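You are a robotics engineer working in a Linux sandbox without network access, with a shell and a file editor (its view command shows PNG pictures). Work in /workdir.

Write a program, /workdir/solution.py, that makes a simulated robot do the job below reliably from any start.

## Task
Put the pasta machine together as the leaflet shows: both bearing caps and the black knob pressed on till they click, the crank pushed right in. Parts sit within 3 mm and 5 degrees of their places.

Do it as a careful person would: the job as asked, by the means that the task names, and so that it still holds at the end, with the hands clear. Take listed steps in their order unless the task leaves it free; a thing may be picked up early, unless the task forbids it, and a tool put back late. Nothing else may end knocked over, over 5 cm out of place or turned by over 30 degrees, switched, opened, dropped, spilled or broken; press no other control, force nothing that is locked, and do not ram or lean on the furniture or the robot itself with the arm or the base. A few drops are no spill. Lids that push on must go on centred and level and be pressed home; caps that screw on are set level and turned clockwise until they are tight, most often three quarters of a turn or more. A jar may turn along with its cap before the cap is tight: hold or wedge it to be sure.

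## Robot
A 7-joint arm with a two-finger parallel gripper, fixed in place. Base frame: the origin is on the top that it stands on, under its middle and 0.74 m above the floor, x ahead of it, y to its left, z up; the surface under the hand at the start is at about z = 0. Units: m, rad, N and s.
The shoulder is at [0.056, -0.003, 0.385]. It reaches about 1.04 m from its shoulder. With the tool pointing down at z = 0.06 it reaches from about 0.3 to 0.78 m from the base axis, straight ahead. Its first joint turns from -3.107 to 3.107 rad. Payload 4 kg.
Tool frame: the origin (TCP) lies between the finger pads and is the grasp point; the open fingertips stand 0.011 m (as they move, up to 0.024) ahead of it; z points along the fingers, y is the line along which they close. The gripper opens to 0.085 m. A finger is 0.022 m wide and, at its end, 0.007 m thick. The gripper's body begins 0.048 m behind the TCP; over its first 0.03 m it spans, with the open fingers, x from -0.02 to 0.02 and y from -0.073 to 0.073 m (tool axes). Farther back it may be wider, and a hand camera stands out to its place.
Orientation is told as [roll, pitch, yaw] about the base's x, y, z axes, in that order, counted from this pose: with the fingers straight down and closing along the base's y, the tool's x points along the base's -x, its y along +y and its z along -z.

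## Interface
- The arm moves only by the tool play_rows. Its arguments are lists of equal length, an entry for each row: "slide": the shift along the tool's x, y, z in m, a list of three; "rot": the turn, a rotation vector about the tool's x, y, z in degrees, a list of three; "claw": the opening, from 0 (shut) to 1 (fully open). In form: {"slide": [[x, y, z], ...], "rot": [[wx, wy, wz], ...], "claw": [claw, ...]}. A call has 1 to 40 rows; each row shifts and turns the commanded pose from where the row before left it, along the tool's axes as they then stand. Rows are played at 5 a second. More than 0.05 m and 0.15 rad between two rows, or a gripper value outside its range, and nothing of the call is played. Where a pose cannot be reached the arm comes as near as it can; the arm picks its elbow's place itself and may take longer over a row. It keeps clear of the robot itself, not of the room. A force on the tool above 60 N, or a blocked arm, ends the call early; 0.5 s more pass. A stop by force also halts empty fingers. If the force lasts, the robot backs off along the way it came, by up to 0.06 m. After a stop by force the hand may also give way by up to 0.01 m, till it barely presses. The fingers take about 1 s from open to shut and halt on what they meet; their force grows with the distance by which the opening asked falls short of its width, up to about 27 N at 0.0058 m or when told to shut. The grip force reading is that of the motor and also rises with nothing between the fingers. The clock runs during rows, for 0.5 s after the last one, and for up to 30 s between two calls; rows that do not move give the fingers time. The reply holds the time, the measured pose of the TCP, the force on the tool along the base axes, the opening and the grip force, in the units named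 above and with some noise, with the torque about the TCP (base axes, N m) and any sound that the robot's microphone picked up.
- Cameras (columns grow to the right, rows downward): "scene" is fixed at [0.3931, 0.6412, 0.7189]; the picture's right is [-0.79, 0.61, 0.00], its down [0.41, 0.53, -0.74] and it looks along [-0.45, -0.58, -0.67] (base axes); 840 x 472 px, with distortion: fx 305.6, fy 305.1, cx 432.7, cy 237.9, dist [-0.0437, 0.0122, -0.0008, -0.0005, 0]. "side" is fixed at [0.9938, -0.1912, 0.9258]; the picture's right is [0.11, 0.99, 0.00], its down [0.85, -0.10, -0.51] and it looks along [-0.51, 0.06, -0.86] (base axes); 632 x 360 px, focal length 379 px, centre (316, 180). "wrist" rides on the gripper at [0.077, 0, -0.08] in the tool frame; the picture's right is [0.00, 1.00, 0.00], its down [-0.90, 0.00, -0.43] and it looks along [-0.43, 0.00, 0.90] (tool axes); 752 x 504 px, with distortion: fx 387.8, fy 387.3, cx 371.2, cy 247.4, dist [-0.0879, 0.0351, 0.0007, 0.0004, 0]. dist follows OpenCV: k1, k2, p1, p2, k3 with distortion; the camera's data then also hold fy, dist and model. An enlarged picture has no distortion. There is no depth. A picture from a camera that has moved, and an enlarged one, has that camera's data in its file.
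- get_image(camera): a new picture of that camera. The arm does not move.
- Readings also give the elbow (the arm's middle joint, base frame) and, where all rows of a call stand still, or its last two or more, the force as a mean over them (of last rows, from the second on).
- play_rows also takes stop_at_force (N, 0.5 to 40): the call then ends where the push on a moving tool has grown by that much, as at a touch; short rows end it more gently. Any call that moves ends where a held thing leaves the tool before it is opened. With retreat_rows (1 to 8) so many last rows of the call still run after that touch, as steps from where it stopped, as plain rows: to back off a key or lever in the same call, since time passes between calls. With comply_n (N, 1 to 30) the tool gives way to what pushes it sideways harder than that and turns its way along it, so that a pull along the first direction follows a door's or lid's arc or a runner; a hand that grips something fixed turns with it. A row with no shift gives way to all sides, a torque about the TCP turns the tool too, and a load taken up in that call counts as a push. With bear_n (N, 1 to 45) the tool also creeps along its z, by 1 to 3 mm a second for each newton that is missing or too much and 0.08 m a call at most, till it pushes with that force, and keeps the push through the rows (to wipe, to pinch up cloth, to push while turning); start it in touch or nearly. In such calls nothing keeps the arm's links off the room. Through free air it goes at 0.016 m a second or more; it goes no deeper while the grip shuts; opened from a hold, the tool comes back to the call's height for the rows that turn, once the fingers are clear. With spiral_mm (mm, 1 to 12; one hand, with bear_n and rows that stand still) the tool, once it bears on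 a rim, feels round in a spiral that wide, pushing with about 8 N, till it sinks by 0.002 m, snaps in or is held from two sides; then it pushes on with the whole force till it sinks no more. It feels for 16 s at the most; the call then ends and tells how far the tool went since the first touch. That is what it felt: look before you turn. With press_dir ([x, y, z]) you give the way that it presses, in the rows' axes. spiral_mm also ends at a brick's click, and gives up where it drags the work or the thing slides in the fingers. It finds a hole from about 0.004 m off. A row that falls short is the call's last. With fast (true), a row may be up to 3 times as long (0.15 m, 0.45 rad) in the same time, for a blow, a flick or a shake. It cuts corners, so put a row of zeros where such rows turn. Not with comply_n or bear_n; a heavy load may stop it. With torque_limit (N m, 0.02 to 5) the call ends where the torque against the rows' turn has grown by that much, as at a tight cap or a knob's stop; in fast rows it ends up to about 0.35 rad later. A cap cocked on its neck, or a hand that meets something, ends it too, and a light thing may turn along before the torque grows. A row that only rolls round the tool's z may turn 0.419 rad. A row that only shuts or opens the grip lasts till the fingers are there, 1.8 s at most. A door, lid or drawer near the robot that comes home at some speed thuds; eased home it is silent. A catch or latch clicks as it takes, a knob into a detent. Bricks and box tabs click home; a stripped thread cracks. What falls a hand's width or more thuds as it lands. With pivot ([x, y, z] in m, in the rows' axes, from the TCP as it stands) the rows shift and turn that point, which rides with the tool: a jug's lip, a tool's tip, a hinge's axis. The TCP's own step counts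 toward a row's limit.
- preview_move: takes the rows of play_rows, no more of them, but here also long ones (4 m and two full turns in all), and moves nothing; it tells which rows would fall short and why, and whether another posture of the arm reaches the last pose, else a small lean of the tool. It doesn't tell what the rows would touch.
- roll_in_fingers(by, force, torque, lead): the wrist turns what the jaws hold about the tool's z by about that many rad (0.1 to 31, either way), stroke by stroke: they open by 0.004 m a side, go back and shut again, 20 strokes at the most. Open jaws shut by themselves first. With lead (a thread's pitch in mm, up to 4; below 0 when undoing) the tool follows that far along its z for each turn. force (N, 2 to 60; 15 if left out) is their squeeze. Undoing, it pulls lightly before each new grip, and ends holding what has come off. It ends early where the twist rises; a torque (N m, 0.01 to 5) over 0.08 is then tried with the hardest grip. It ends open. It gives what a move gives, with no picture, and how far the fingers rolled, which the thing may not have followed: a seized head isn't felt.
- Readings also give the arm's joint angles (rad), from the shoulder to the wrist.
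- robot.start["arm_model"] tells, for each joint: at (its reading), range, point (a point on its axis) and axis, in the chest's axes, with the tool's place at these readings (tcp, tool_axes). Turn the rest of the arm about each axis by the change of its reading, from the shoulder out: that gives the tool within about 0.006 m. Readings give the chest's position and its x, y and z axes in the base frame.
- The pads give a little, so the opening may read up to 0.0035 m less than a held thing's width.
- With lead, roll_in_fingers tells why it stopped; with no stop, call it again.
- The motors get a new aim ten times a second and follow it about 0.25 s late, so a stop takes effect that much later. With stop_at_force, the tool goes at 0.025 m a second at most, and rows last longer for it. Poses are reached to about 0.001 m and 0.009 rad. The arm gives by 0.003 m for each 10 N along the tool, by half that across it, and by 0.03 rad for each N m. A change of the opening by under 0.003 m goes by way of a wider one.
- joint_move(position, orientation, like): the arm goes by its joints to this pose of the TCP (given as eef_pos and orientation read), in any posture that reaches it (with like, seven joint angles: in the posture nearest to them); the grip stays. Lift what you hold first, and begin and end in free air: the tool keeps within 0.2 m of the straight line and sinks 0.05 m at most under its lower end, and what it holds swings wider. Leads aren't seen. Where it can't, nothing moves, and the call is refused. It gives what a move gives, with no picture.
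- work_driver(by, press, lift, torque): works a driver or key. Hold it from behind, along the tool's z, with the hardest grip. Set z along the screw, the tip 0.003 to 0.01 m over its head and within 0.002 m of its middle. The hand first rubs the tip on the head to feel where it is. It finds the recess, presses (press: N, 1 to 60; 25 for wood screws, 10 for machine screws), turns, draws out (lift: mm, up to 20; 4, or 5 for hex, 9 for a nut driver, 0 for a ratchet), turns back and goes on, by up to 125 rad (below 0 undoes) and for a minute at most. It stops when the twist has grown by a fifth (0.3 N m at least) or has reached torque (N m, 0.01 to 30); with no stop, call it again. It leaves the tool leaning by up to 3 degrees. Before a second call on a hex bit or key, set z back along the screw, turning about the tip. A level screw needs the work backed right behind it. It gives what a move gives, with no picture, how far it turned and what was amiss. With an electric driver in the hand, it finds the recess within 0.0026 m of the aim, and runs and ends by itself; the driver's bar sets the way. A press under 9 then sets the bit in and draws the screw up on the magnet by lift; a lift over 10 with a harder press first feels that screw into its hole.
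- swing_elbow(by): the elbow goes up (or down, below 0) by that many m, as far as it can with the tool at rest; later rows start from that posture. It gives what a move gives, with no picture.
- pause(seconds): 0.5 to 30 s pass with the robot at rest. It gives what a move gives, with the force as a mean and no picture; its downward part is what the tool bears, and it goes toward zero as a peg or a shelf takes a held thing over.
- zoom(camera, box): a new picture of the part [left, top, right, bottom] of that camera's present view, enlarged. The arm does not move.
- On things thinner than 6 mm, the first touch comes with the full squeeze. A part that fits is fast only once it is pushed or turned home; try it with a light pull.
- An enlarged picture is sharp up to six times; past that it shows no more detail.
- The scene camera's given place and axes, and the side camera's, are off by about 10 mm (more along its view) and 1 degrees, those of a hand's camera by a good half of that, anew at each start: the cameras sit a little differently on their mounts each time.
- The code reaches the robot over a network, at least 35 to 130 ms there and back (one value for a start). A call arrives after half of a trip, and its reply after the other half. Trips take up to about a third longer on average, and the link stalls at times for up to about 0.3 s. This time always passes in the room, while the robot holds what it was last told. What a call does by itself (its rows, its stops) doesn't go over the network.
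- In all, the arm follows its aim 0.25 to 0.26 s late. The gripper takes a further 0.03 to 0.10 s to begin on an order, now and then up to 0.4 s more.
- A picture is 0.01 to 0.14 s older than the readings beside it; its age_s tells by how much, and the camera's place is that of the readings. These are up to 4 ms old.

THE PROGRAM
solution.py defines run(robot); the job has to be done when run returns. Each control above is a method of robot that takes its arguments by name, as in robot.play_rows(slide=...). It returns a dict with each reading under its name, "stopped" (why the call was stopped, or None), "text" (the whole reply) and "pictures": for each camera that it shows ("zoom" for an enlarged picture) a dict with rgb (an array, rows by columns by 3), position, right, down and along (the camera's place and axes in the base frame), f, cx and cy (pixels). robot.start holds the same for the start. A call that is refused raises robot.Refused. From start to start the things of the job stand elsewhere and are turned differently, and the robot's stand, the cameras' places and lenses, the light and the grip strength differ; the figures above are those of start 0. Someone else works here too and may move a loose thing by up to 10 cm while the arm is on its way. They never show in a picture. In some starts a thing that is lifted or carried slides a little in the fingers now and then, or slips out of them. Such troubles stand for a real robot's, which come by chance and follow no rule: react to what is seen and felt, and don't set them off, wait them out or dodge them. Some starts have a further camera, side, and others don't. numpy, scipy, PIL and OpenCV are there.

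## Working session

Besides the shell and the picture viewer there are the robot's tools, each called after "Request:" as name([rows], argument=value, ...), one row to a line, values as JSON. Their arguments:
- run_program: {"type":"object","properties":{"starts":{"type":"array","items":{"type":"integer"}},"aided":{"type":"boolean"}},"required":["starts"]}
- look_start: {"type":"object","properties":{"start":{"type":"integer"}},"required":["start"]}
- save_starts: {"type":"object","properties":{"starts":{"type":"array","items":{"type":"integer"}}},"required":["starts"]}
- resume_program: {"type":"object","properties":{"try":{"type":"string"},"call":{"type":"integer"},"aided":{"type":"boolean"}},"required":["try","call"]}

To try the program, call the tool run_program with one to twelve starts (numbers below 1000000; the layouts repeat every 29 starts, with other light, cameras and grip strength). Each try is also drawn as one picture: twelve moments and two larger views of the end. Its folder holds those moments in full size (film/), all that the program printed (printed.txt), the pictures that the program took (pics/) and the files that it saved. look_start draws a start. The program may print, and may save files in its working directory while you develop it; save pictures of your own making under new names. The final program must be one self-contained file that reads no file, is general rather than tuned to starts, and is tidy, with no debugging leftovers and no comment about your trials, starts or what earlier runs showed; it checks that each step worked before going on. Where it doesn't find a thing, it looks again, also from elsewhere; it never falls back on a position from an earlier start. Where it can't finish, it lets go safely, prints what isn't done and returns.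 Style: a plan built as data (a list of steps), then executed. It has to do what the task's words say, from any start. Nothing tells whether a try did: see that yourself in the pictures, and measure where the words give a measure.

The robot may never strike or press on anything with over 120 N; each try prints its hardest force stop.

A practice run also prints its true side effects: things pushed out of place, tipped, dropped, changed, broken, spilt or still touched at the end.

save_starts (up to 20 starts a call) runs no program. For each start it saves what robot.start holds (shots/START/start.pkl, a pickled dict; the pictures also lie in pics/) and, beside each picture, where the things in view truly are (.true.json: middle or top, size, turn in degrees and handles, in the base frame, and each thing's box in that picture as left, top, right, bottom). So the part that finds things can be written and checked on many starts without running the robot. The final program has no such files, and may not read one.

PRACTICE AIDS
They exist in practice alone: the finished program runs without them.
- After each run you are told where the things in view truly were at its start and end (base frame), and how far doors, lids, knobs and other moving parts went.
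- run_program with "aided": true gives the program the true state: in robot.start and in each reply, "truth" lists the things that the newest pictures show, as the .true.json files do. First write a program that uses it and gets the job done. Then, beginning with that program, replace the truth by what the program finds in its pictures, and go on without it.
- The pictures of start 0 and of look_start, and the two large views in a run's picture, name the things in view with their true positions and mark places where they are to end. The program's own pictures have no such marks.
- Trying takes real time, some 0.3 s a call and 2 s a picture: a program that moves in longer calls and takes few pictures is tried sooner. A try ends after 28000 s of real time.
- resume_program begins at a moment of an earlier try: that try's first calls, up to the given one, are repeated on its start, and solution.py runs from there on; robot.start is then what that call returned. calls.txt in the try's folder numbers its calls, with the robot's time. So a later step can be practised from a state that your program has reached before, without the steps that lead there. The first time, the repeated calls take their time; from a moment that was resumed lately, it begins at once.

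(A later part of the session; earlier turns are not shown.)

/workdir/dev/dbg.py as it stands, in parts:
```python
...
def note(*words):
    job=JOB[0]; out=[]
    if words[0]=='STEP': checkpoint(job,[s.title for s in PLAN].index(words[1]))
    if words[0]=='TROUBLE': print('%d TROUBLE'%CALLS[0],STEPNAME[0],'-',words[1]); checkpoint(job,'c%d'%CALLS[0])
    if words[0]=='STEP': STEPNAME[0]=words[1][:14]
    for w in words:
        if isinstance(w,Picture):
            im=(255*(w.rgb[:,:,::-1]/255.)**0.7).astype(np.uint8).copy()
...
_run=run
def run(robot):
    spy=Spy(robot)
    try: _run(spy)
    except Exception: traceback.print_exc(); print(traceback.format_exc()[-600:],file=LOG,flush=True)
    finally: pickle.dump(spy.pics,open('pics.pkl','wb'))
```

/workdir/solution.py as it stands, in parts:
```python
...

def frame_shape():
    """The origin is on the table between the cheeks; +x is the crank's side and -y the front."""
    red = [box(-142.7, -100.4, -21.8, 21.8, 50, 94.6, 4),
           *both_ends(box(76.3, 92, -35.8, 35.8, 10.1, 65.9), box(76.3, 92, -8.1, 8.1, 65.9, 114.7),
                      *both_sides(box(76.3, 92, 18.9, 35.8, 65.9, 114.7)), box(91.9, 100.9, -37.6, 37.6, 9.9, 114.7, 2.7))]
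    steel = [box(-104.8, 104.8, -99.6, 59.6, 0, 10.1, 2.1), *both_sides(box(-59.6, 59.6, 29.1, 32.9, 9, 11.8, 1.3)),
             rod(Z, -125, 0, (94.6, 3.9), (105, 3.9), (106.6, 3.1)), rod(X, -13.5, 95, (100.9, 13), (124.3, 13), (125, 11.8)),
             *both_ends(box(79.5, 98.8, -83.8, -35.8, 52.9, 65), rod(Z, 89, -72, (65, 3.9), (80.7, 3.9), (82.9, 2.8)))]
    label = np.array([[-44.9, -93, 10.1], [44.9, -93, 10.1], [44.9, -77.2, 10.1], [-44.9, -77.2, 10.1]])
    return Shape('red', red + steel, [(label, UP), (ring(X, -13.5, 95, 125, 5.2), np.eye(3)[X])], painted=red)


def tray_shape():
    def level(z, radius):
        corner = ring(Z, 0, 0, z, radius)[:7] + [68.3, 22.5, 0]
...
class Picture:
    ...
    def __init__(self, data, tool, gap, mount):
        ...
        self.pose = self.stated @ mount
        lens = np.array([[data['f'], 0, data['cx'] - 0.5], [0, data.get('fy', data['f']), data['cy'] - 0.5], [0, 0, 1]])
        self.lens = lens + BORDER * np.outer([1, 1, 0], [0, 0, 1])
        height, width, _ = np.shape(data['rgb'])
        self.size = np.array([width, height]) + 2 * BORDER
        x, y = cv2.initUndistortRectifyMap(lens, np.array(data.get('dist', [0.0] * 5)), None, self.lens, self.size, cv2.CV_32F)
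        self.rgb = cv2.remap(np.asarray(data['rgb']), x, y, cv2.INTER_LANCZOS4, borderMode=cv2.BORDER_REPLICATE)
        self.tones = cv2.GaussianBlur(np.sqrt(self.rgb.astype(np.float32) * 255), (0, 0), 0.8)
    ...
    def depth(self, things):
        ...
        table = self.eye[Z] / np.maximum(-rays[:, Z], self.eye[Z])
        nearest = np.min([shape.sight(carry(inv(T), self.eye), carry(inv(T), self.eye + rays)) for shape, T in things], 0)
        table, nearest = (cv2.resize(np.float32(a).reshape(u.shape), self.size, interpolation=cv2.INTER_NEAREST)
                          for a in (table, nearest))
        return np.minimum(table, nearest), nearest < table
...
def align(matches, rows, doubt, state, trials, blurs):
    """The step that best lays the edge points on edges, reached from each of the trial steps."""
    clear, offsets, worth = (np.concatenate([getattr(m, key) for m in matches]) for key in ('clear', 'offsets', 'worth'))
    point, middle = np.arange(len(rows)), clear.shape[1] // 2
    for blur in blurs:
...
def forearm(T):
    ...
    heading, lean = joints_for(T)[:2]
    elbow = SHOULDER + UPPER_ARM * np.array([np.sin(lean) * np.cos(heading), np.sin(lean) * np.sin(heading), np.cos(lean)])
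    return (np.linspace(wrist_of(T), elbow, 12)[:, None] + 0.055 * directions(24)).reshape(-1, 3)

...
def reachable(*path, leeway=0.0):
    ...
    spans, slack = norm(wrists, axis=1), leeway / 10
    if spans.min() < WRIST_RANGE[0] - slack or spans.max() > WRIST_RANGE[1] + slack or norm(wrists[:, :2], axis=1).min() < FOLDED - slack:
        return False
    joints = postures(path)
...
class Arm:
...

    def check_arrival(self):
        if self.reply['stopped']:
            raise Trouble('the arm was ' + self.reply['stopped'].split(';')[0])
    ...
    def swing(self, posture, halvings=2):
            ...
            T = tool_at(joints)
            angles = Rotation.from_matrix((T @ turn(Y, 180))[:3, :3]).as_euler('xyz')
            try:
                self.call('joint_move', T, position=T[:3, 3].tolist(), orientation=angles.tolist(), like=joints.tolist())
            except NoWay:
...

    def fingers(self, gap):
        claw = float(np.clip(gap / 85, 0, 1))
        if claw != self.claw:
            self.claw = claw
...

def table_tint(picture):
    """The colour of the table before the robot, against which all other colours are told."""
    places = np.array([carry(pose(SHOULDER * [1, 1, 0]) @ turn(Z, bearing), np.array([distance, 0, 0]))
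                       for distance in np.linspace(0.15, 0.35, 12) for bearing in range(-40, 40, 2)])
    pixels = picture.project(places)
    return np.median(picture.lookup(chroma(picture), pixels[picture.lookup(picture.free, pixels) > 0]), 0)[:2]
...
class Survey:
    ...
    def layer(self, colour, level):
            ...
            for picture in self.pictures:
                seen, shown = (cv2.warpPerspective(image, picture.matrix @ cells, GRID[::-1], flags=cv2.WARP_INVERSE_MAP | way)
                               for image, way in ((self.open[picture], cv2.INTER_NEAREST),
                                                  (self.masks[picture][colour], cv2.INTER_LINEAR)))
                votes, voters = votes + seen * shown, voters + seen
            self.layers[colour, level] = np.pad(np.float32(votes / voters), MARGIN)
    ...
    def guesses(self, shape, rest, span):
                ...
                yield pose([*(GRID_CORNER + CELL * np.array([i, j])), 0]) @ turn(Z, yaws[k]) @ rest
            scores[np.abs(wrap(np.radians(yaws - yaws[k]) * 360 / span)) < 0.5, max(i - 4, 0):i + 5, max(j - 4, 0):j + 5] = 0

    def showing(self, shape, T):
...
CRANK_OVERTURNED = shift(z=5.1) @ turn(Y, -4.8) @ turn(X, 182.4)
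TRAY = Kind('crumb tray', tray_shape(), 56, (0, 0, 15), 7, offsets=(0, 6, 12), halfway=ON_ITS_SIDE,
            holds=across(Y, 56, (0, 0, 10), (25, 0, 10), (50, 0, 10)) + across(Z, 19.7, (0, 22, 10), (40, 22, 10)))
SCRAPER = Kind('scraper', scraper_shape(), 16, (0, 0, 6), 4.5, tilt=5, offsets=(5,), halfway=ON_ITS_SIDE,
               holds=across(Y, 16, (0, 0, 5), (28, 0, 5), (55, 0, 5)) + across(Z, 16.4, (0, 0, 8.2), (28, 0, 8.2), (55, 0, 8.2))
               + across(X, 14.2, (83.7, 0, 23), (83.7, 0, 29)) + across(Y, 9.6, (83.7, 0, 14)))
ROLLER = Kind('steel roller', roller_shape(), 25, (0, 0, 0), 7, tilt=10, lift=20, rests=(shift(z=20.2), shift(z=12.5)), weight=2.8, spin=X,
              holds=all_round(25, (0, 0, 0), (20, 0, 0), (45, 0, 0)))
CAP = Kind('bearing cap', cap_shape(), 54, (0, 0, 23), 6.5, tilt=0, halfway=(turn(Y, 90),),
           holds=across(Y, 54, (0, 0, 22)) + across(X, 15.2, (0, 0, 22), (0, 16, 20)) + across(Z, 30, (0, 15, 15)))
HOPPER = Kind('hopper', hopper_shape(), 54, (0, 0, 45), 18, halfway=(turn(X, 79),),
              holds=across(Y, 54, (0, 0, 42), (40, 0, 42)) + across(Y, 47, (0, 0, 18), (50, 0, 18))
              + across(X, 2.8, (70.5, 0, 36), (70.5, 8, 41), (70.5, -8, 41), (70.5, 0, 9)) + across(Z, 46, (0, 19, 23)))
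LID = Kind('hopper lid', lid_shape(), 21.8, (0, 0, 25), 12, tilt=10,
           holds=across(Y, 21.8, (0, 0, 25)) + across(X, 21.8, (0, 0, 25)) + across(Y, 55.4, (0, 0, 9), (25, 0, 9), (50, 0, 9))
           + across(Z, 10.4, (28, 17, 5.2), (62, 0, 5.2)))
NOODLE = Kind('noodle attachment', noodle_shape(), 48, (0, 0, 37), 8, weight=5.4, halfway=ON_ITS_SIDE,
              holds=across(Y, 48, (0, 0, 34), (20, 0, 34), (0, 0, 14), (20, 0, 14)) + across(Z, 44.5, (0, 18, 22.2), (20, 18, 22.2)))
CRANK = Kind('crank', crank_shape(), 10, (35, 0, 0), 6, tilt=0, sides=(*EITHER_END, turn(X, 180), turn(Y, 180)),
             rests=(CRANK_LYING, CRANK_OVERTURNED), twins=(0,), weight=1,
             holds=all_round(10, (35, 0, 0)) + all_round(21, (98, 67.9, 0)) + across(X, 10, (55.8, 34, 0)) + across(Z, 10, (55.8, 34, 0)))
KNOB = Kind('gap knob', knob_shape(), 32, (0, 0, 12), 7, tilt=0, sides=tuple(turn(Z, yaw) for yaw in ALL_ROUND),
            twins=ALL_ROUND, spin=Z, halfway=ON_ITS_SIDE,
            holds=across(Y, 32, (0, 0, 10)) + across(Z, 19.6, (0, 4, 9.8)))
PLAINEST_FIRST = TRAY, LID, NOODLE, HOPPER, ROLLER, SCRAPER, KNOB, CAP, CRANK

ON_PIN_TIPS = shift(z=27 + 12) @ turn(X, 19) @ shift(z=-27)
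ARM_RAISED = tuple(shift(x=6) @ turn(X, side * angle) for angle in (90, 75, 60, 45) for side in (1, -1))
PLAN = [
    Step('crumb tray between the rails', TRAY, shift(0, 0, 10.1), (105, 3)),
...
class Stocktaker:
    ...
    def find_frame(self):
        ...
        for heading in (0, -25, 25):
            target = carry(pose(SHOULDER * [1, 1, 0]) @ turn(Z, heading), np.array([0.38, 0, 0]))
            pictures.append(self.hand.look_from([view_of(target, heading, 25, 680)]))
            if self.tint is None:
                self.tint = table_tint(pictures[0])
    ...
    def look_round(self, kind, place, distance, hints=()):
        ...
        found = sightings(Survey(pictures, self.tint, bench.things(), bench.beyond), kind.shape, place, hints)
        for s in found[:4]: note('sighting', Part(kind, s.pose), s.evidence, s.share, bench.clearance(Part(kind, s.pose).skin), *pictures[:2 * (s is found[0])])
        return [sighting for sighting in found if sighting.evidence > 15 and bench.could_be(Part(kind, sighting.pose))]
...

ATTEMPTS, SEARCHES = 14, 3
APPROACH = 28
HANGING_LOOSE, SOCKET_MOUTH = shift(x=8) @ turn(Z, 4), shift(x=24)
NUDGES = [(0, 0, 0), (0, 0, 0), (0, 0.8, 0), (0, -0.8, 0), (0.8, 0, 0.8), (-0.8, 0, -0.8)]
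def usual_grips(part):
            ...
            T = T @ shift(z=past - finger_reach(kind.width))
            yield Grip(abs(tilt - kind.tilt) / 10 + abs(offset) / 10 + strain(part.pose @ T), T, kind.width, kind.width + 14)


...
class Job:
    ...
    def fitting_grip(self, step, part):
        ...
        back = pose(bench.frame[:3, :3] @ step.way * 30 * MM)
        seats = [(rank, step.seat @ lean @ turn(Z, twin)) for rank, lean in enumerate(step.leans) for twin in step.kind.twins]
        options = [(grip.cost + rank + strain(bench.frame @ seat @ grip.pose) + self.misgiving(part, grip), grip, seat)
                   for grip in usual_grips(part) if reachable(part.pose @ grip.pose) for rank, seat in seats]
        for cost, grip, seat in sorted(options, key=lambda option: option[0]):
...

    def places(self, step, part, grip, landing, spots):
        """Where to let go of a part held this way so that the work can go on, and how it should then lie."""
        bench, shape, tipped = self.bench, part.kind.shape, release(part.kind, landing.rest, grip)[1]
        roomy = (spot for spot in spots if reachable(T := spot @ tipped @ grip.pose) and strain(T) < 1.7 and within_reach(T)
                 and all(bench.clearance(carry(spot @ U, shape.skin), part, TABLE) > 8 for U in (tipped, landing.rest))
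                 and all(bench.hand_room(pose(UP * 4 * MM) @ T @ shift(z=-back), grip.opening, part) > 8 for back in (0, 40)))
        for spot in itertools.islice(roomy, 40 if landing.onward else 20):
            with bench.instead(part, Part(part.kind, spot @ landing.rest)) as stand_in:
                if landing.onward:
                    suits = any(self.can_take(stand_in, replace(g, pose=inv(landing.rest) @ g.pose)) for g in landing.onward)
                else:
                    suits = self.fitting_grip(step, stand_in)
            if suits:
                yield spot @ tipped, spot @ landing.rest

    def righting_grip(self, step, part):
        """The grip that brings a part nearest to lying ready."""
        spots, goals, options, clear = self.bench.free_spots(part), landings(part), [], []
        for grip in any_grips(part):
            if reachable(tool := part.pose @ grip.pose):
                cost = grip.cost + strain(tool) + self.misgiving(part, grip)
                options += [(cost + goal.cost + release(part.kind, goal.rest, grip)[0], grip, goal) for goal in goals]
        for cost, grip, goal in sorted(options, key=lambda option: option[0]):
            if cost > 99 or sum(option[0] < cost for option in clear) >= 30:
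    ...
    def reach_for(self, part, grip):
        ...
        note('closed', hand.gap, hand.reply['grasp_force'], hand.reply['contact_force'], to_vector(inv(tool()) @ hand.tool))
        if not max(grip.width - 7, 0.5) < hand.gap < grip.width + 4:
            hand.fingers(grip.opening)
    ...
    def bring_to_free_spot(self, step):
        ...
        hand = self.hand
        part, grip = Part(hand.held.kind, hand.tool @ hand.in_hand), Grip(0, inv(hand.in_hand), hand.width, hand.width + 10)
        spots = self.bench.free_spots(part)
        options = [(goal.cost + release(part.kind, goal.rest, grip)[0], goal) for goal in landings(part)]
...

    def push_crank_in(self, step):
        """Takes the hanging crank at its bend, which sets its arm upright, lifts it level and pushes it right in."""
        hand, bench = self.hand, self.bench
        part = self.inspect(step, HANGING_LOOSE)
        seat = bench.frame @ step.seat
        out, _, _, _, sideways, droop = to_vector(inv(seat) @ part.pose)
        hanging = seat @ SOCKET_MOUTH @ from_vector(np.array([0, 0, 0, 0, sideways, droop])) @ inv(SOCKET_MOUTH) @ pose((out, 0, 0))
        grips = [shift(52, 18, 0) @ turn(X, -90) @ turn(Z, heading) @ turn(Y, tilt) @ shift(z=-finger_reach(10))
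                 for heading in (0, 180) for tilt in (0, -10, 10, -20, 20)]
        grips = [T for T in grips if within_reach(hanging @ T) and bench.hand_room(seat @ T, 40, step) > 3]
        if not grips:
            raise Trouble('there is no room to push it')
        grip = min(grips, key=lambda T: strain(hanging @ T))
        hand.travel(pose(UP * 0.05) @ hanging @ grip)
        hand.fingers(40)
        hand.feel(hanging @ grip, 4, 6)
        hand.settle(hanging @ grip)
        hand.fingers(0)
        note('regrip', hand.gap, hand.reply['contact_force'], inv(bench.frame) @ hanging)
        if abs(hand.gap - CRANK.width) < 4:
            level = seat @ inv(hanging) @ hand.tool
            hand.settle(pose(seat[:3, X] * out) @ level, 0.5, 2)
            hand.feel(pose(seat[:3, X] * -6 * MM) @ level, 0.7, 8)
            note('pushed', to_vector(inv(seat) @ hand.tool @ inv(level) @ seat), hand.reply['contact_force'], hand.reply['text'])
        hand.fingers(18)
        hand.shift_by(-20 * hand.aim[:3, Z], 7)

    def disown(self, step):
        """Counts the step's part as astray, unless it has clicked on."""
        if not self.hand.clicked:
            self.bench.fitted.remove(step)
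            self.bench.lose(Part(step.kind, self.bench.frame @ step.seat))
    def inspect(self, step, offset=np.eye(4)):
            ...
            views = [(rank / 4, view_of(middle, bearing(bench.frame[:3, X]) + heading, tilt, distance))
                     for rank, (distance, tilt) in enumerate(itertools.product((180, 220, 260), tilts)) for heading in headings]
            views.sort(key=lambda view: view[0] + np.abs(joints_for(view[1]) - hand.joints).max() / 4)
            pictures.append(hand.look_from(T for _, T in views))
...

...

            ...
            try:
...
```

```bash
cd /workdir && cat > tmp/e.py <<'EOF'
from ed import *
U='src/55_hunt.py'; H='src/65_hand.py'
# ---- shapes
put(S,'frame_shape','''
def frame_shape():
    """The origin is on the table between the cheeks; +x is the crank's side and -y the front."""
    cheek = [box(76.3, 92, -35.8, 35.8, 10.1, 65.9), box(76.3, 92, -8.1, 8.1, 65.9, 114.7),
             *both_sides(box(76.3, 92, 18.9, 35.8, 65.9, 114.7)), box(91.9, 100.9, -37.6, 37.6, 9.9, 114.7, 2.7)]
    red = [box(-142.7, -100.4, -21.8, 21.8, 50, 94.6, 4), *both_ends(*cheek)]
    base, rail = box(-104.8, 104.8, -99.6, 59.6, 0, 10.1, 2.1), box(-59.6, 59.6, 29.1, 32.9, 9, 11.8, 1.3)
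    knob_pin = rod(Z, -125, 0, (94.6, 3.9), (105, 3.9), (106.6, 3.1))
    socket = rod(X, -13.5, 95, (100.9, 13), (124.3, 13), (125, 11.8))
    bracket, front_pin = box(79.5, 98.8, -83.8, -35.8, 52.9, 65), rod(Z, 89, -72, (65, 3.9), (80.7, 3.9), (82.9, 2.8))
    steel = [base, *both_sides(rail), knob_pin, socket, *both_ends(bracket, front_pin)]
    label = np.array([[-44.9, -93, 10.1], [44.9, -93, 10.1], [44.9, -77.2, 10.1], [-44.9, -77.2, 10.1]])
    return Shape('red', red + steel, [(label, UP), (ring(X, -13.5, 95, 125, 5.2), np.eye(3)[X])], painted=red)
''')
# ---- vision
sub(V,'''        x, y = cv2.initUndistortRectifyMap(lens, np.array(data.get('dist', [0.0] * 5)), None, self.lens, self.size, cv2.CV_32F)
''','''        distortion = np.array(data.get('dist', [0.0] * 5))
        x, y = cv2.initUndistortRectifyMap(lens, distortion, None, self.lens, self.size, cv2.CV_32F)
''')
sub(V,'''        lens = np.array([[data['f'], 0, data['cx'] - 0.5], [0, data.get('fy', data['f']), data['cy'] - 0.5], [0, 0, 1]])
''','''        fx, fy = data['f'], data.get('fy', data['f'])
        lens = np.array([[fx, 0, data['cx'] - 0.5], [0, fy, data['cy'] - 0.5], [0, 0, 1]])
''')
sub(V,'''        nearest = np.min([shape.sight(carry(inv(T), self.eye), carry(inv(T), self.eye + rays)) for shape, T in things], 0)
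''','''        nearest = np.min([shape.sight(carry(inv(T), self.eye), carry(inv(T), self.eye + rays))
                          for shape, T in things], 0)
''')
sub(V,'''    clear, offsets, worth = (np.concatenate([getattr(m, key) for m in matches]) for key in ('clear', 'offsets', 'worth'))
''','''    clear, offsets, worth = map(np.concatenate, zip(*((match.clear, match.offsets, match.worth) for match in matches)))
''')
# ---- arm
sub(A,'''    elbow = SHOULDER + UPPER_ARM * np.array([np.sin(lean) * np.cos(heading), np.sin(lean) * np.sin(heading), np.cos(lean)])
''','''    elbow = SHOULDER + carry(turn(Z, np.degrees(heading)) @ turn(Y, np.degrees(lean)), UP * UPPER_ARM)
''')
sub(A,'''    if spans.min() < WRIST_RANGE[0] - slack or spans.max() > WRIST_RANGE[1] + slack or norm(wrists[:, :2], axis=1).min() < FOLDED - slack:
''','''    if (spans.min() < WRIST_RANGE[0] - slack or spans.max() > WRIST_RANGE[1] + slack
            or norm(wrists[:, :2], axis=1).min() < FOLDED - slack):
''')
sub(A,'''            angles = Rotation.from_matrix((T @ turn(Y, 180))[:3, :3]).as_euler('xyz')
''','''            angles = Rotation.from_matrix((T @ turn(Y, 180))[:3, :3]).as_euler('xyz').tolist()
''')
sub(A,'orientation=angles.tolist()','orientation=angles')
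sub(A,'''    def check_arrival(self):
''','''    def check_arrival(self):
''')
sub(A,'''    def fingers(self, gap):
''','''    def fingers(self, gap):
        """Opens or shuts the fingers to this gap, in mm."""
''')
# ---- survey
sub(F,'''                seen, shown = (cv2.warpPerspective(image, picture.matrix @ cells, GRID[::-1], flags=cv2.WARP_INVERSE_MAP | way)
                               for image, way in ((self.open[picture], cv2.INTER_NEAREST),
                                                  (self.masks[picture][colour], cv2.INTER_LINEAR)))
''','''                from_above = functools.partial(cv2.warpPerspective, M=picture.matrix @ cells, dsize=GRID[::-1])
                seen = from_above(self.open[picture], flags=cv2.WARP_INVERSE_MAP | cv2.INTER_NEAREST)
                shown = from_above(self.masks[picture][colour], flags=cv2.WARP_INVERSE_MAP | cv2.INTER_LINEAR)
''')
sub(F,'''            scores[np.abs(wrap(np.radians(yaws - yaws[k]) * 360 / span)) < 0.5, max(i - 4, 0):i + 5, max(j - 4, 0):j + 5] = 0
''','''            alike = np.abs(wrap(np.radians(yaws - yaws[k]) * 360 / span)) < 0.5
            scores[alike, max(i - 4, 0):i + 5, max(j - 4, 0):j + 5] = 0
''')
sub(F,'''    places = np.array([carry(pose(SHOULDER * [1, 1, 0]) @ turn(Z, bearing), np.array([distance, 0, 0]))
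                       for distance in np.linspace(0.15, 0.35, 12) for bearing in range(-40, 40, 2)])
''','''    places = np.array([ahead(heading, distance) for distance in np.linspace(0.15, 0.35, 12)
                       for heading in range(-40, 40, 2)])
''')
sub(F,'''def table_tint(picture):''','''def ahead(heading, distance):
    """The place on the table at this heading and distance from under the shoulder."""
    return SHOULDER * [1, 1, 0] + distance * turn(Z, heading)[:3, X]


def table_tint(picture):''')
sub(J,'''            target = carry(pose(SHOULDER * [1, 1, 0]) @ turn(Z, heading), np.array([0.38, 0, 0]))
            pictures.append(self.hand.look_from([view_of(target, heading, 25, 680)]))
''','''            pictures.append(self.hand.look_from([view_of(ahead(heading, 0.38), heading, 25, 680)]))
''')
# ---- hunt
sub(U,'''TURNS_OVER = Rotation.concatenate([Rotation.create_group('O'), Rotation.from_rotvec(np.outer([1, 3, 5, 7], [np.pi / 4, 0, 0]))])
''','''TURNS_OVER = [*Rotation.create_group('O').as_matrix(), *(turn(X, angle)[:3, :3] for angle in (45, 135, 225, 315))]
''')
sub(U,'TURNS_OVER.as_matrix()','TURNS_OVER',0)
sub(U,'''        places = np.float32(centre * [1, 1, 0] + random.uniform([-0.25, -0.25, 0], [0.25, 0.25, 0.2], (batches * count, 3)))
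        chance = np.exp(5 * np.mean([clue.colour_at(places) for clue in self.clues], 0) - places[:, Z] / 0.1 - self.beyond(places) / 0.01)
''','''        offsets = random.uniform([-0.25, -0.25, 0], [0.25, 0.25, 0.2], (batches * count, 3))
        places = np.float32(centre * [1, 1, 0] + offsets)
        coloured = np.mean([clue.colour_at(places) for clue in self.clues], 0)
        chance = np.exp(5 * coloured - places[:, Z] / 0.1 - self.beyond(places) / 0.01)
''')
sub(U,'''        for count, size in zip(np.geomspace(len(merits), survivors, rounds).astype(int), np.geomspace(8 * MM, MM, rounds)):
''','''        counts = np.geomspace(len(merits), survivors, rounds).astype(int)
        for count, size in zip(counts, np.geomspace(8 * MM, MM, rounds)):
''')
sub(U,'''            return Sighting(T, evidence, evidence / sum(Match(picture, shape, T, [], 4).worth.sum() / 2 for picture in pictures))
''','''            most = sum(Match(picture, shape, T, [], 4).worth.sum() / 2 for picture in pictures)
            return Sighting(T, evidence, evidence / most)
''')
# ---- plan
s=open(P).read()
a=s.index("TRAY = Kind("); b=s.index("PLAINEST_FIRST =")
s=s[:a]+'''TRAY = Kind('crumb tray', tray_shape(), 56, (0, 0, 15), 7, offsets=(0, 6, 12), halfway=ON_ITS_SIDE,
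            holds=[*across(Y, 56, (0, 0, 10), (25, 0, 10), (50, 0, 10)), *across(Z, 19.7, (0, 22, 10), (40, 22, 10))])
SCRAPER = Kind('scraper', scraper_shape(), 16, (0, 0, 6), 4.5, tilt=5, offsets=(5,), halfway=ON_ITS_SIDE,
               holds=[*across(Y, 16, (0, 0, 5), (28, 0, 5), (55, 0, 5)),
                      *across(Z, 16.4, (0, 0, 8.2), (28, 0, 8.2), (55, 0, 8.2)),
                      *across(X, 14.2, (83.7, 0, 23), (83.7, 0, 29)), *across(Y, 9.6, (83.7, 0, 14))])
ROLLER = Kind('steel roller', roller_shape(), 25, (0, 0, 0), 7, tilt=10, lift=20, rests=(shift(z=20.2), shift(z=12.5)),
              weight=2.8, spin=X, holds=all_round(25, (0, 0, 0), (20, 0, 0), (45, 0, 0)))
CAP = Kind('bearing cap', cap_shape(), 54, (0, 0, 23), 6.5, tilt=0, halfway=(turn(Y, 90),),
           holds=[*across(Y, 54, (0, 0, 22)), *across(X, 15.2, (0, 0, 22), (0, 16, 20)), *across(Z, 30, (0, 15, 15))])
HOPPER = Kind('hopper', hopper_shape(), 54, (0, 0, 45), 18, halfway=(turn(X, 79),),
              holds=[*across(Y, 54, (0, 0, 42), (40, 0, 42)), *across(Y, 47, (0, 0, 18), (50, 0, 18)),
                     *across(X, 2.8, (70.5, 0, 36), (70.5, 8, 41), (70.5, -8, 41), (70.5, 0, 9)),
                     *across(Z, 46, (0, 19, 23))])
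LID = Kind('hopper lid', lid_shape(), 21.8, (0, 0, 25), 12, tilt=10,
           holds=[*across(Y, 21.8, (0, 0, 25)), *across(X, 21.8, (0, 0, 25)),
                  *across(Y, 55.4, (0, 0, 9), (25, 0, 9), (50, 0, 9)), *across(Z, 10.4, (28, 17, 5.2), (62, 0, 5.2))])
NOODLE = Kind('noodle attachment', noodle_shape(), 48, (0, 0, 37), 8, weight=5.4, halfway=ON_ITS_SIDE,
              holds=[*across(Y, 48, (0, 0, 34), (20, 0, 34), (0, 0, 14), (20, 0, 14)),
                     *across(Z, 44.5, (0, 18, 22.2), (20, 18, 22.2))])
CRANK = Kind('crank', crank_shape(), 10, (35, 0, 0), 6, tilt=0, sides=(*EITHER_END, turn(X, 180), turn(Y, 180)),
             rests=(CRANK_LYING, CRANK_OVERTURNED), twins=(0,), weight=1,
             holds=[*all_round(10, (35, 0, 0)), *all_round(21, (98, 67.9, 0)),
                    *across(X, 10, (55.8, 34, 0)), *across(Z, 10, (55.8, 34, 0))])
KNOB = Kind('gap knob', knob_shape(), 32, (0, 0, 12), 7, tilt=0, sides=tuple(turn(Z, yaw) for yaw in ALL_ROUND),
            twins=ALL_ROUND, spin=Z, halfway=ON_ITS_SIDE,
            holds=[*across(Y, 32, (0, 0, 10)), *across(Z, 19.6, (0, 4, 9.8))])
'''+s[b:]
s=s.rstrip('\n')+'''
# These parts lie open and unfastened while the work goes on, so their steps are checked again at the end.
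SECOND_CHECKS = [step for step in PLAN if step.kind in (LID, NOODLE, CRANK)]
'''
open(P,'w').write(s)
# ---- hand
sub(H,'''                room = min(self.clearance(np.vstack([points + 0.005 * UP, points + 0.055 * UP]), part, TABLE), inside + 15)
                if room > 14:
                    spots.append((norm((spot[:3, 3] - part.middle)[:2]) + 2 * abs(norm(spot[:3, 3]) - 0.5) - room / 70, spot))
''','''                above = np.vstack([points + 0.005 * UP, points + 0.055 * UP])
                room = min(self.clearance(above, part, TABLE), inside + 15)
                if room > 14:
                    way, stretch = norm((spot[:3, 3] - part.middle)[:2]), abs(norm(spot[:3, 3]) - 0.5)
                    spots.append((way + 2 * stretch - room / 70, spot))
''')
put(H,'draw_out','''
    def draw_out(self, distance):
        """Draws the held part out of where it lies: upward if that way is clear, else along the roomiest line."""
        def crowding(way):
            rooms = np.array([self.room(pose(way * far * MM) @ start) for far in steps])
            tight, touching = np.maximum(np.minimum(steps / 3, 4) - rooms, 0), np.maximum(-rooms, 0)
            return np.sum(tight + 3 * touching) + 2 * (1 - way[Z])
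        start, steps = self.aim, distance * np.array([0.15, 0.3, 0.5, 0.75, 1])
        ways = [UP] if crowding(UP) < 3 else sorted([UP, *directions(120)[:56]], key=crowding)
        for way in ways[:4]:
            note('draw out', way, distance)
            if not self.feel(pose(way * distance * MM) @ start, 5, 16):
                return
            self.play(straight(self.aim, start, 4))
        self.put_down()
        raise Trouble('it is stuck')
''','Hand')
sub(H,'''            if not self.keeps(room, rise):
                break
            paths.append(paths[-1] + rise)
''','''            if self.keeps(room, rise):
                paths.append(paths[-1] + rise)
''')
sub(H,'''        picture, kind, before = self.photo(), self.held.kind, self.tool @ self.in_hand
''','''        if self.gap < EMPTY:
            raise Slip('it is no longer in the fingers')
        picture, kind, before = self.photo(), self.held.kind, self.tool @ self.in_hand
''')
sub(H,'''TABLE, ROOM_BEHIND = 'table', 0.27
''','''TABLE = 'table'
ROOM_BEHIND = 0.27                 # how far past the shoulder, toward the machine's back, the hand may go
EMPTY = 0.5                        # the gap of fingers that have shut on nothing, mm
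''')
# ---- job
sub(J,'''            yield Grip(abs(tilt - kind.tilt) / 10 + abs(offset) / 10 + strain(part.pose @ T), T, kind.width, kind.width + 14)
''','''            cost = abs(tilt - kind.tilt) / 10 + abs(offset) / 10 + strain(part.pose @ T)
            yield Grip(cost, T, kind.width, kind.width + 14)
''')
sub(J,'''        seats = [(rank, step.seat @ lean @ turn(Z, twin)) for rank, lean in enumerate(step.leans) for twin in step.kind.twins]
''','''        seats = [(rank, step.seat @ lean @ turn(Z, twin))
                 for rank, lean in enumerate(step.leans) for twin in step.kind.twins]
''')
put(J,'places','''
    def places(self, step, part, grip, landing, spots):
        """Where to let go of a part held this way so that the work can go on, and how it should then lie."""
        bench, tipped = self.bench, release(part.kind, landing.rest, grip)[1]
        onward = [replace(other, pose=inv(landing.rest) @ other.pose) for other in landing.onward]

        def roomy(spot):
            tool = spot @ tipped @ grip.pose
            lying = (carry(spot @ T, part.kind.shape.skin) for T in (tipped, landing.rest))
            leaving = (pose(UP * 4 * MM) @ tool @ shift(z=-back) for back in (0, 40))
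            return (reachable(tool) and strain(tool) < 1.7 and within_reach(tool)
                    and all(bench.clearance(points, part, TABLE) > 8 for points in lying)
                    and all(bench.hand_room(T, grip.opening, part) > 8 for T in leaving))

        for spot in itertools.islice(filter(roomy, spots), 40 if onward else 20):
            with bench.instead(part, Part(part.kind, spot @ landing.rest)) as stand_in:
                if onward:
                    suits = any(self.can_take(stand_in, other) for other in onward)
                else:
                    suits = self.fitting_grip(step, stand_in)
            if suits:
                yield spot @ tipped, spot @ landing.rest
''','Job')
sub(J,'''        part, grip = Part(hand.held.kind, hand.tool @ hand.in_hand), Grip(0, inv(hand.in_hand), hand.width, hand.width + 10)
''','''        part, grip = hand.load, Grip(0, inv(hand.in_hand), hand.width, hand.width + 10)
''')
sub(H,'''    def photo(self):''','''    @property
    def load(self):
        """The held part, where it now is."""
        return Part(self.held.kind, self.tool @ self.in_hand)

    def photo(self):''')
sub(H,'self.bench.lose(Part(self.held.kind, self.tool @ self.in_hand))','self.bench.lose(self.load)')
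sub(H,"height = carry(self.tool @ self.in_hand, self.held.kind.shape.hull)[:, Z].min()","height = self.load.skin[:, Z].min()")
sub(J,'max(grip.width - 7, 0.5)','max(grip.width - 7, EMPTY)')
put(J,'press','''
    def press(self, step):
        """Presses on the middle of a fitted part with the fingertips."""
        hand, (gap, height), force = self.hand, step.press, FIRMLY if step.clicks else LIGHTLY
        spot, back = self.bench.frame @ step.seat @ shift(z=height), shift(z=-finger_reach(gap))
        poses = [(abs(tilt) / 5, spot @ side @ TOOL_DOWN @ turn(Y, tilt) @ back)
                 for side in step.kind.sides for tilt in range(-20, 25, 5)]
        poses = [(cost + strain(T) + apart(T, hand.aim)[1] / 60, T) for cost, T in poses
                 if within_reach(T) and self.bench.hand_room(T, gap, step) > 1]
        if not poses:
            raise NoWay('there is no room to press on it')
        top = min(poses, key=lambda option: option[0])[1]
        over = pose(UP * 12 * MM) @ top
        if apart(hand.aim, over)[0] > 25 or apart(hand.aim, over)[1] > 12:
            hand.travel(pose(UP * 25 * MM) @ top)
        hand.fingers(gap)
        hand.settle(over, 1, 1)
        hand.feel(pose(UP * -0.6 * force * MM) @ top, 1, force)
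        note('press', to_vector(inv(top) @ hand.tool), hand.reply['contact_force'], hand.reply['text'])
        hand.go(straight(hand.aim, over, 8))
''','Job')
put(J,'push_crank_in','''
    def push_crank_in(self, step):
        """Takes the hanging crank at its bend, which sets its arm upright, lifts it level and pushes it right in."""
        hand, bench = self.hand, self.bench
        part = self.inspect(step, HANGING_LOOSE)
        seat = bench.frame @ step.seat
        out, _, _, _, sideways, droop = to_vector(inv(seat) @ part.pose)
        sag = from_vector(np.array([0, 0, 0, 0, sideways, droop]))
        hanging = seat @ SOCKET_MOUTH @ sag @ inv(SOCKET_MOUTH) @ pose((out, 0, 0))
        grips = [shift(52, 18, 0) @ turn(X, -90) @ turn(Z, heading) @ turn(Y, tilt) @ shift(z=-finger_reach(10))
                 for heading in (0, 180) for tilt in (0, -10, 10, -20, 20)]
        grips = [T for T in grips if within_reach(hanging @ T) and bench.hand_room(seat @ T, 40, step) > 3]
        if not grips:
            raise NoWay('there is no room to push it')
        grip = min(grips, key=lambda T: strain(hanging @ T))
        hand.travel(pose(UP * 0.05) @ hanging @ grip)
        hand.fingers(40)
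        hand.feel(hanging @ grip, 4, 6)
        hand.settle(hanging @ grip)
        try:
            hand.fingers(0)
            note('regrip', hand.gap, hand.reply['contact_force'], inv(bench.frame) @ hanging)
            if abs(hand.gap - CRANK.width) < 4:
                level = seat @ inv(hanging) @ hand.tool
                hand.settle(pose(seat[:3, X] * out) @ level, 0.5, 2)
                hand.feel(pose(seat[:3, X] * -6 * MM) @ level, 0.7, LIGHTLY)
                note('pushed', to_vector(inv(seat) @ hand.tool @ inv(level) @ seat), hand.reply['contact_force'], hand.reply['text'])
        finally:
            hand.fingers(18)
            hand.shift_by(-20 * hand.aim[:3, Z], 7)
''','Job')
sub(J,"        if not self.hand.clicked:\n            self.bench.fitted.remove","        if not (step.clicks and self.hand.clicked):\n            self.bench.fitted.remove")
sub(J,'''                     for rank, (distance, tilt) in enumerate(itertools.product((180, 220, 260), tilts)) for heading in headings]
''','''                     for rank, (distance, tilt) in enumerate(itertools.product((180, 220, 260), tilts))
                     for heading in headings]
''')
put(J,'drive_home','''
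    def is_home(self, step):
        return (self.hand.clicked or not step.clicks) and self.inspect(step).sits(self.bench.frame @ step.seat)

    def drive_home(self, step):
        """Pushes on the part, if need be, till it is heard and seen to be home."""
        for _ in range(PUSHES):
            if self.is_home(step):
                return
            with contextlib.suppress(NoWay):
                if step.kind is CRANK:
                    self.push_crank_in(step)
                elif step.press:
                    self.press(step)
        if not self.is_home(step):
            self.disown(step)
            raise Trouble('it does not sit in its place')
''','Job')
sub(J,'''                return False
        self.drive_home(step)
''','''                return False
            if step.kind is CRANK:
                self.push_crank_in(step)
        self.drive_home(step)
''')
put(J,'carry_out','''
    def carry_out(self, step):
        """Works at the step till it is done, taking stock anew after any trouble."""
        hand, troubled, searches, self.tried = self.hand, False, 0, []
        for _ in range(ATTEMPTS):
            try:
                if troubled or not self.stocktaker.measured:
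                    self.free_hand(step)
                    self.stocktaker.take_stock()
                troubled = False
                if self.advance(step):
                    return
            except (Trouble, ValueError) as trouble:
                note('TROUBLE', str(trouble), hand.reply['text'], traceback.format_exc() * isinstance(trouble, ValueError))
                print(f'{step.title}: {trouble}')
                troubled, searches = True, searches + isinstance(trouble, Missing)
                if isinstance(trouble, Slip) and hand.held:
                    self.bench.lose(hand.load)
                    hand.held = None
                if searches == SEARCHES:
                    raise
        raise Trouble('all attempts are used up')

    def withdraw(self, step):
        """Leaves the hand empty and clear of everything, however the work has ended."""
        for _ in range(2):
            with contextlib.suppress(Trouble, ValueError):
                return self.free_hand(step)
            with contextlib.suppress(Trouble):
                if self.hand.held:
                    self.hand.put_down()
''','Job')
put(J,'run','''
def run(robot):
    job = Job(robot)
    for step in PLAN + SECOND_CHECKS:
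        note('STEP', step.title)
        try:
            job.carry_out(step)
        except Exception as trouble:
            note('GIVE UP', traceback.format_exc())
            print(f'Giving up: {trouble}')
            for left in PLAN:
                if left is step or left not in job.bench.fitted:
                    print(f'Not done: {left.title}')
            break
    else:
        print('The pasta machine is put together.')
    job.withdraw(step)
''')
sub(J,'''ATTEMPTS, SEARCHES = 14, 3
APPROACH = 28
''','''ATTEMPTS, SEARCHES, PUSHES = 14, 3, 2
LIGHTLY, FIRMLY = 8, 40            # N
APPROACH = 28                      # how far from a grip the fingers stop for a last look, mm
''')
sub(J,"        for s in found[:4]: note('sighting', Part(kind, s.pose), s.evidence, s.share, bench.clearance(Part(kind, s.pose).skin), *pictures[:2 * (s is found[0])])","        note('sightings', kind, found[:4], pictures)")
sub('dev/dbg.py',"    job=JOB[0]; out=[]\n","""    job=JOB[0]; out=[]
    if words[0]=='sightings':
        _,kind,found,pictures=words
        for s in found: note('sighting', Part(kind, s.pose), s.evidence, s.share, job.bench.clearance(Part(kind, s.pose).skin), *pictures[:2 * (s is found[0])])
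        return
""")
sub('dev/dbg.py',"print('%d TROUBLE'%CALLS[0],STEPNAME[0],'-',words[1]);","print('%d'%CALLS[0],end=' ');")
sub('dev/dbg.py',"if words[0]=='STEP': checkpoint(job,[s.title for s in PLAN].index(words[1]))","if words[0]=='STEP': checkpoint(job,[s.title for s in PLAN].index(words[1])+12*(len(job.bench.fitted)==12))")
# blank lines
import re,glob
for f in sorted(glob.glob('src/*.py')):
    s=open(f).read().strip('\n')+'\n'
    s=re.sub(r'\n{3,}(?=    (def|#|@))','\n\n',s)
    open(f,'w').write(s)
EOF
PYTHONPATH=tmp python3 tmp/e.py
cat > build.py <<'EOF'
import sys,glob,re,os,py_compile
os.chdir('/workdir')
s='\n\n'.join(open(f).read() for f in sorted(glob.glob('src/[1-7]*.py')))
if len(sys.argv)==1: s=re.sub(r'(?m)^ *note\(.*\n','',s)
s+=''.join(open('dev/%s.py'%n).read() for n in sys.argv[1:])
open('solution.py','w').write(s); py_compile.compile('solution.py',doraise=True)
EOF
cat > build.sh <<'EOF'
#!/bin/bash
python3 /workdir/build.py "$@"
EOF
cat > tmp/lint.py <<'EOF'
import ast,re,builtins,collections
s=open('/workdir/solution.py').read(); t=ast.parse(s); L=s.split('\n')
for i,l in enumerate(L,1):
    if len(l)>120: print('long',i,len(l))
    if l!=l.rstrip(): print('trail',i)
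if '\n\n\n\n' in s: print('blank')
for m in re.finditer(r'[^\n]\n{1,2}(?=(def|class|# ---|@))',s):
    ln=s[:m.end()].count('\n')+1
    if not L[ln-2].startswith('@') and not L[ln-3].startswith('# ---'): print('spacing',ln,L[ln-1][:50])
loads=collections.Counter(n.id for n in ast.walk(t) if isinstance(n,ast.Name) and isinstance(n.ctx,ast.Load))
attrs=collections.Counter(n.attr for n in ast.walk(t) if isinstance(n,ast.Attribute) and isinstance(n.ctx,ast.Load))
top=set()
for n in t.body:
    if isinstance(n,(ast.FunctionDef,ast.ClassDef)): top.add(n.name)
    elif isinstance(n,(ast.Import,ast.ImportFrom)): top|={(a.asname or a.name) for a in n.names}
    else: top|={m.id for m in ast.walk(n) if isinstance(m,ast.Name) and isinstance(m.ctx,ast.Store)}
print('unused top',[n for n in top if not loads[n]])
allstores={n.id for n in ast.walk(t) if isinstance(n,ast.Name) and isinstance(n.ctx,ast.Store)}|{n.arg for n in ast.walk(t) if isinstance(n,ast.arg)}|{n.name for n in ast.walk(t) if isinstance(n,(ast.FunctionDef,ast.ExceptHandler))}
print('undefined',[n for n in loads if n not in top|allstores and not hasattr(builtins,n)])
def check(f):
    st={n.id for n in ast.walk(f) if isinstance(n,ast.Name) and isinstance(n.ctx,ast.Store)}|{n.arg for n in ast.walk(f) if isinstance(n,ast.arg)}|{n.name for n in ast.walk(f) if isinstance(n,(ast.FunctionDef,ast.ExceptHandler)) and n is not f and n.name}
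    ld={n.id for n in ast.walk(f) if isinstance(n,ast.Name) and isinstance(n.ctx,ast.Load)}
    if st-ld-{'_','self'}: print('unused',f.name,st-ld-{'_','self'})
    if ld-st-top-set(dir(builtins)): print('undefined in',f.name,ld-st-top-set(dir(builtins)))
    if st&top: print('shadows',f.name,st&top)
for n in t.body:
    if isinstance(n,ast.FunctionDef): check(n)
    if isinstance(n,ast.ClassDef):
        for m in n.body:
            if isinstance(m,ast.FunctionDef):
                check(m)
                if not attrs[m.name] and not m.name.startswith('__'): print('unused method',n.name,m.name)
            if isinstance(m,ast.AnnAssign) and not attrs[m.target.id]: print('unused field',m.target.id)
print('unused attrs',{n.attr for n in ast.walk(t) if isinstance(n,ast.Attribute) and isinstance(n.ctx,ast.Store) and not attrs[n.attr]})
print(len(L),'lines')
EOF
./build.sh && python3 tmp/lint.py
```

```text
unused top ['run']
undefined []
shadows spread {'yaw'}
shadows wrap {'angle'}
shadows box {'side'}
shadows both_ends {'side'}
shadows both_sides {'side'}
shadows skin {'step'}
shadows visible_edges {'step'}
shadows hopper_shape {'side'}
shadows noodle_shape {'side'}
shadows crank_shape {'angle'}
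shadows edges_across {'side'}
shadows outline_in {'step'}
shadows confirm {'far', 'angle'}
shadows calibrate {'step'}
shadows raised {'far'}
shadows straight {'angle', 'step'}
shadows settle {'angle'}
shadows guesses {'yaw'}
shadows sightings {'angle'}
shadows all_round {'angle'}
unused field name
shadows levelled {'angle'}
shadows things {'step'}
shadows free_spots {'way', 'yaw'}
shadows open_seats {'step'}
shadows beyond {'far'}
shadows wanted {'step'}
shadows ways {'way'}
shadows can_swing {'across'}
shadows draw_out {'way', 'far'}
shadows take_stock {'far'}
shadows hunt {'region'}
shadows usual_grips {'side'}
shadows any_grips {'angle', 'side'}
shadows landings {'side'}
shadows misgiving {'side'}
shadows fitting_grip {'step'}
shadows places {'step'}
shadows righting_grip {'step'}
shadows bring_to_free_spot {'step'}
shadows set_aside {'step'}
shadows follow_frame {'angle'}
shadows put_in {'step'}
shadows press {'step', 'side'}
shadows push_crank_in {'step'}
shadows disown {'step'}
shadows inspect {'step'}
shadows is_home {'step'}
shadows drive_home {'step'}
shadows advance {'step'}
shadows free_hand {'step'}
shadows carry_out {'step'}
shadows withdraw {'step'}
shadows run {'step'}
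unused attrs set()
2048 lines
```

```bash
cd /workdir && cat > tmp/e.py <<'EOF'
from ed import *
U='src/55_hunt.py'; H='src/65_hand.py'
put(H,'can_swing','''
    def can_swing(self, joints, goal, room):
        path = swung(joints, joints_for(goal))
        low = min(T[Z, 3] for T in path) < 0.06 and apart(path[0], goal)[0] > 30
        return not low and self.keeps(room, path)
''','Hand')
sub(J,"raise Missing('it was not found')","raise Missing(f'the {kind.name} was not found')")
put(J,'withdraw','''
    def withdraw(self, step):
        """Leaves the hand empty and clear of everything, however the work has ended."""
        for let_go in (functools.partial(self.set_aside, step), self.hand.put_down):
            with contextlib.suppress(Trouble, ValueError):
                if self.hand.held:
                    let_go()
        with contextlib.suppress(Trouble):
            self.hand.rise()
''','Job')
sub(J,"            except (Trouble, ValueError) as trouble:\n","            except (Trouble, ValueError) as trouble:       # a ValueError: nothing was seen to reckon with\n")
EOF
PYTHONPATH=tmp python3 tmp/e.py && ./build.sh && python3 tmp/lint.py | grep -v shadows; ./build.sh dbg
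```

```text
unused top ['run']
undefined []
unused attrs set()
2048 lines
```

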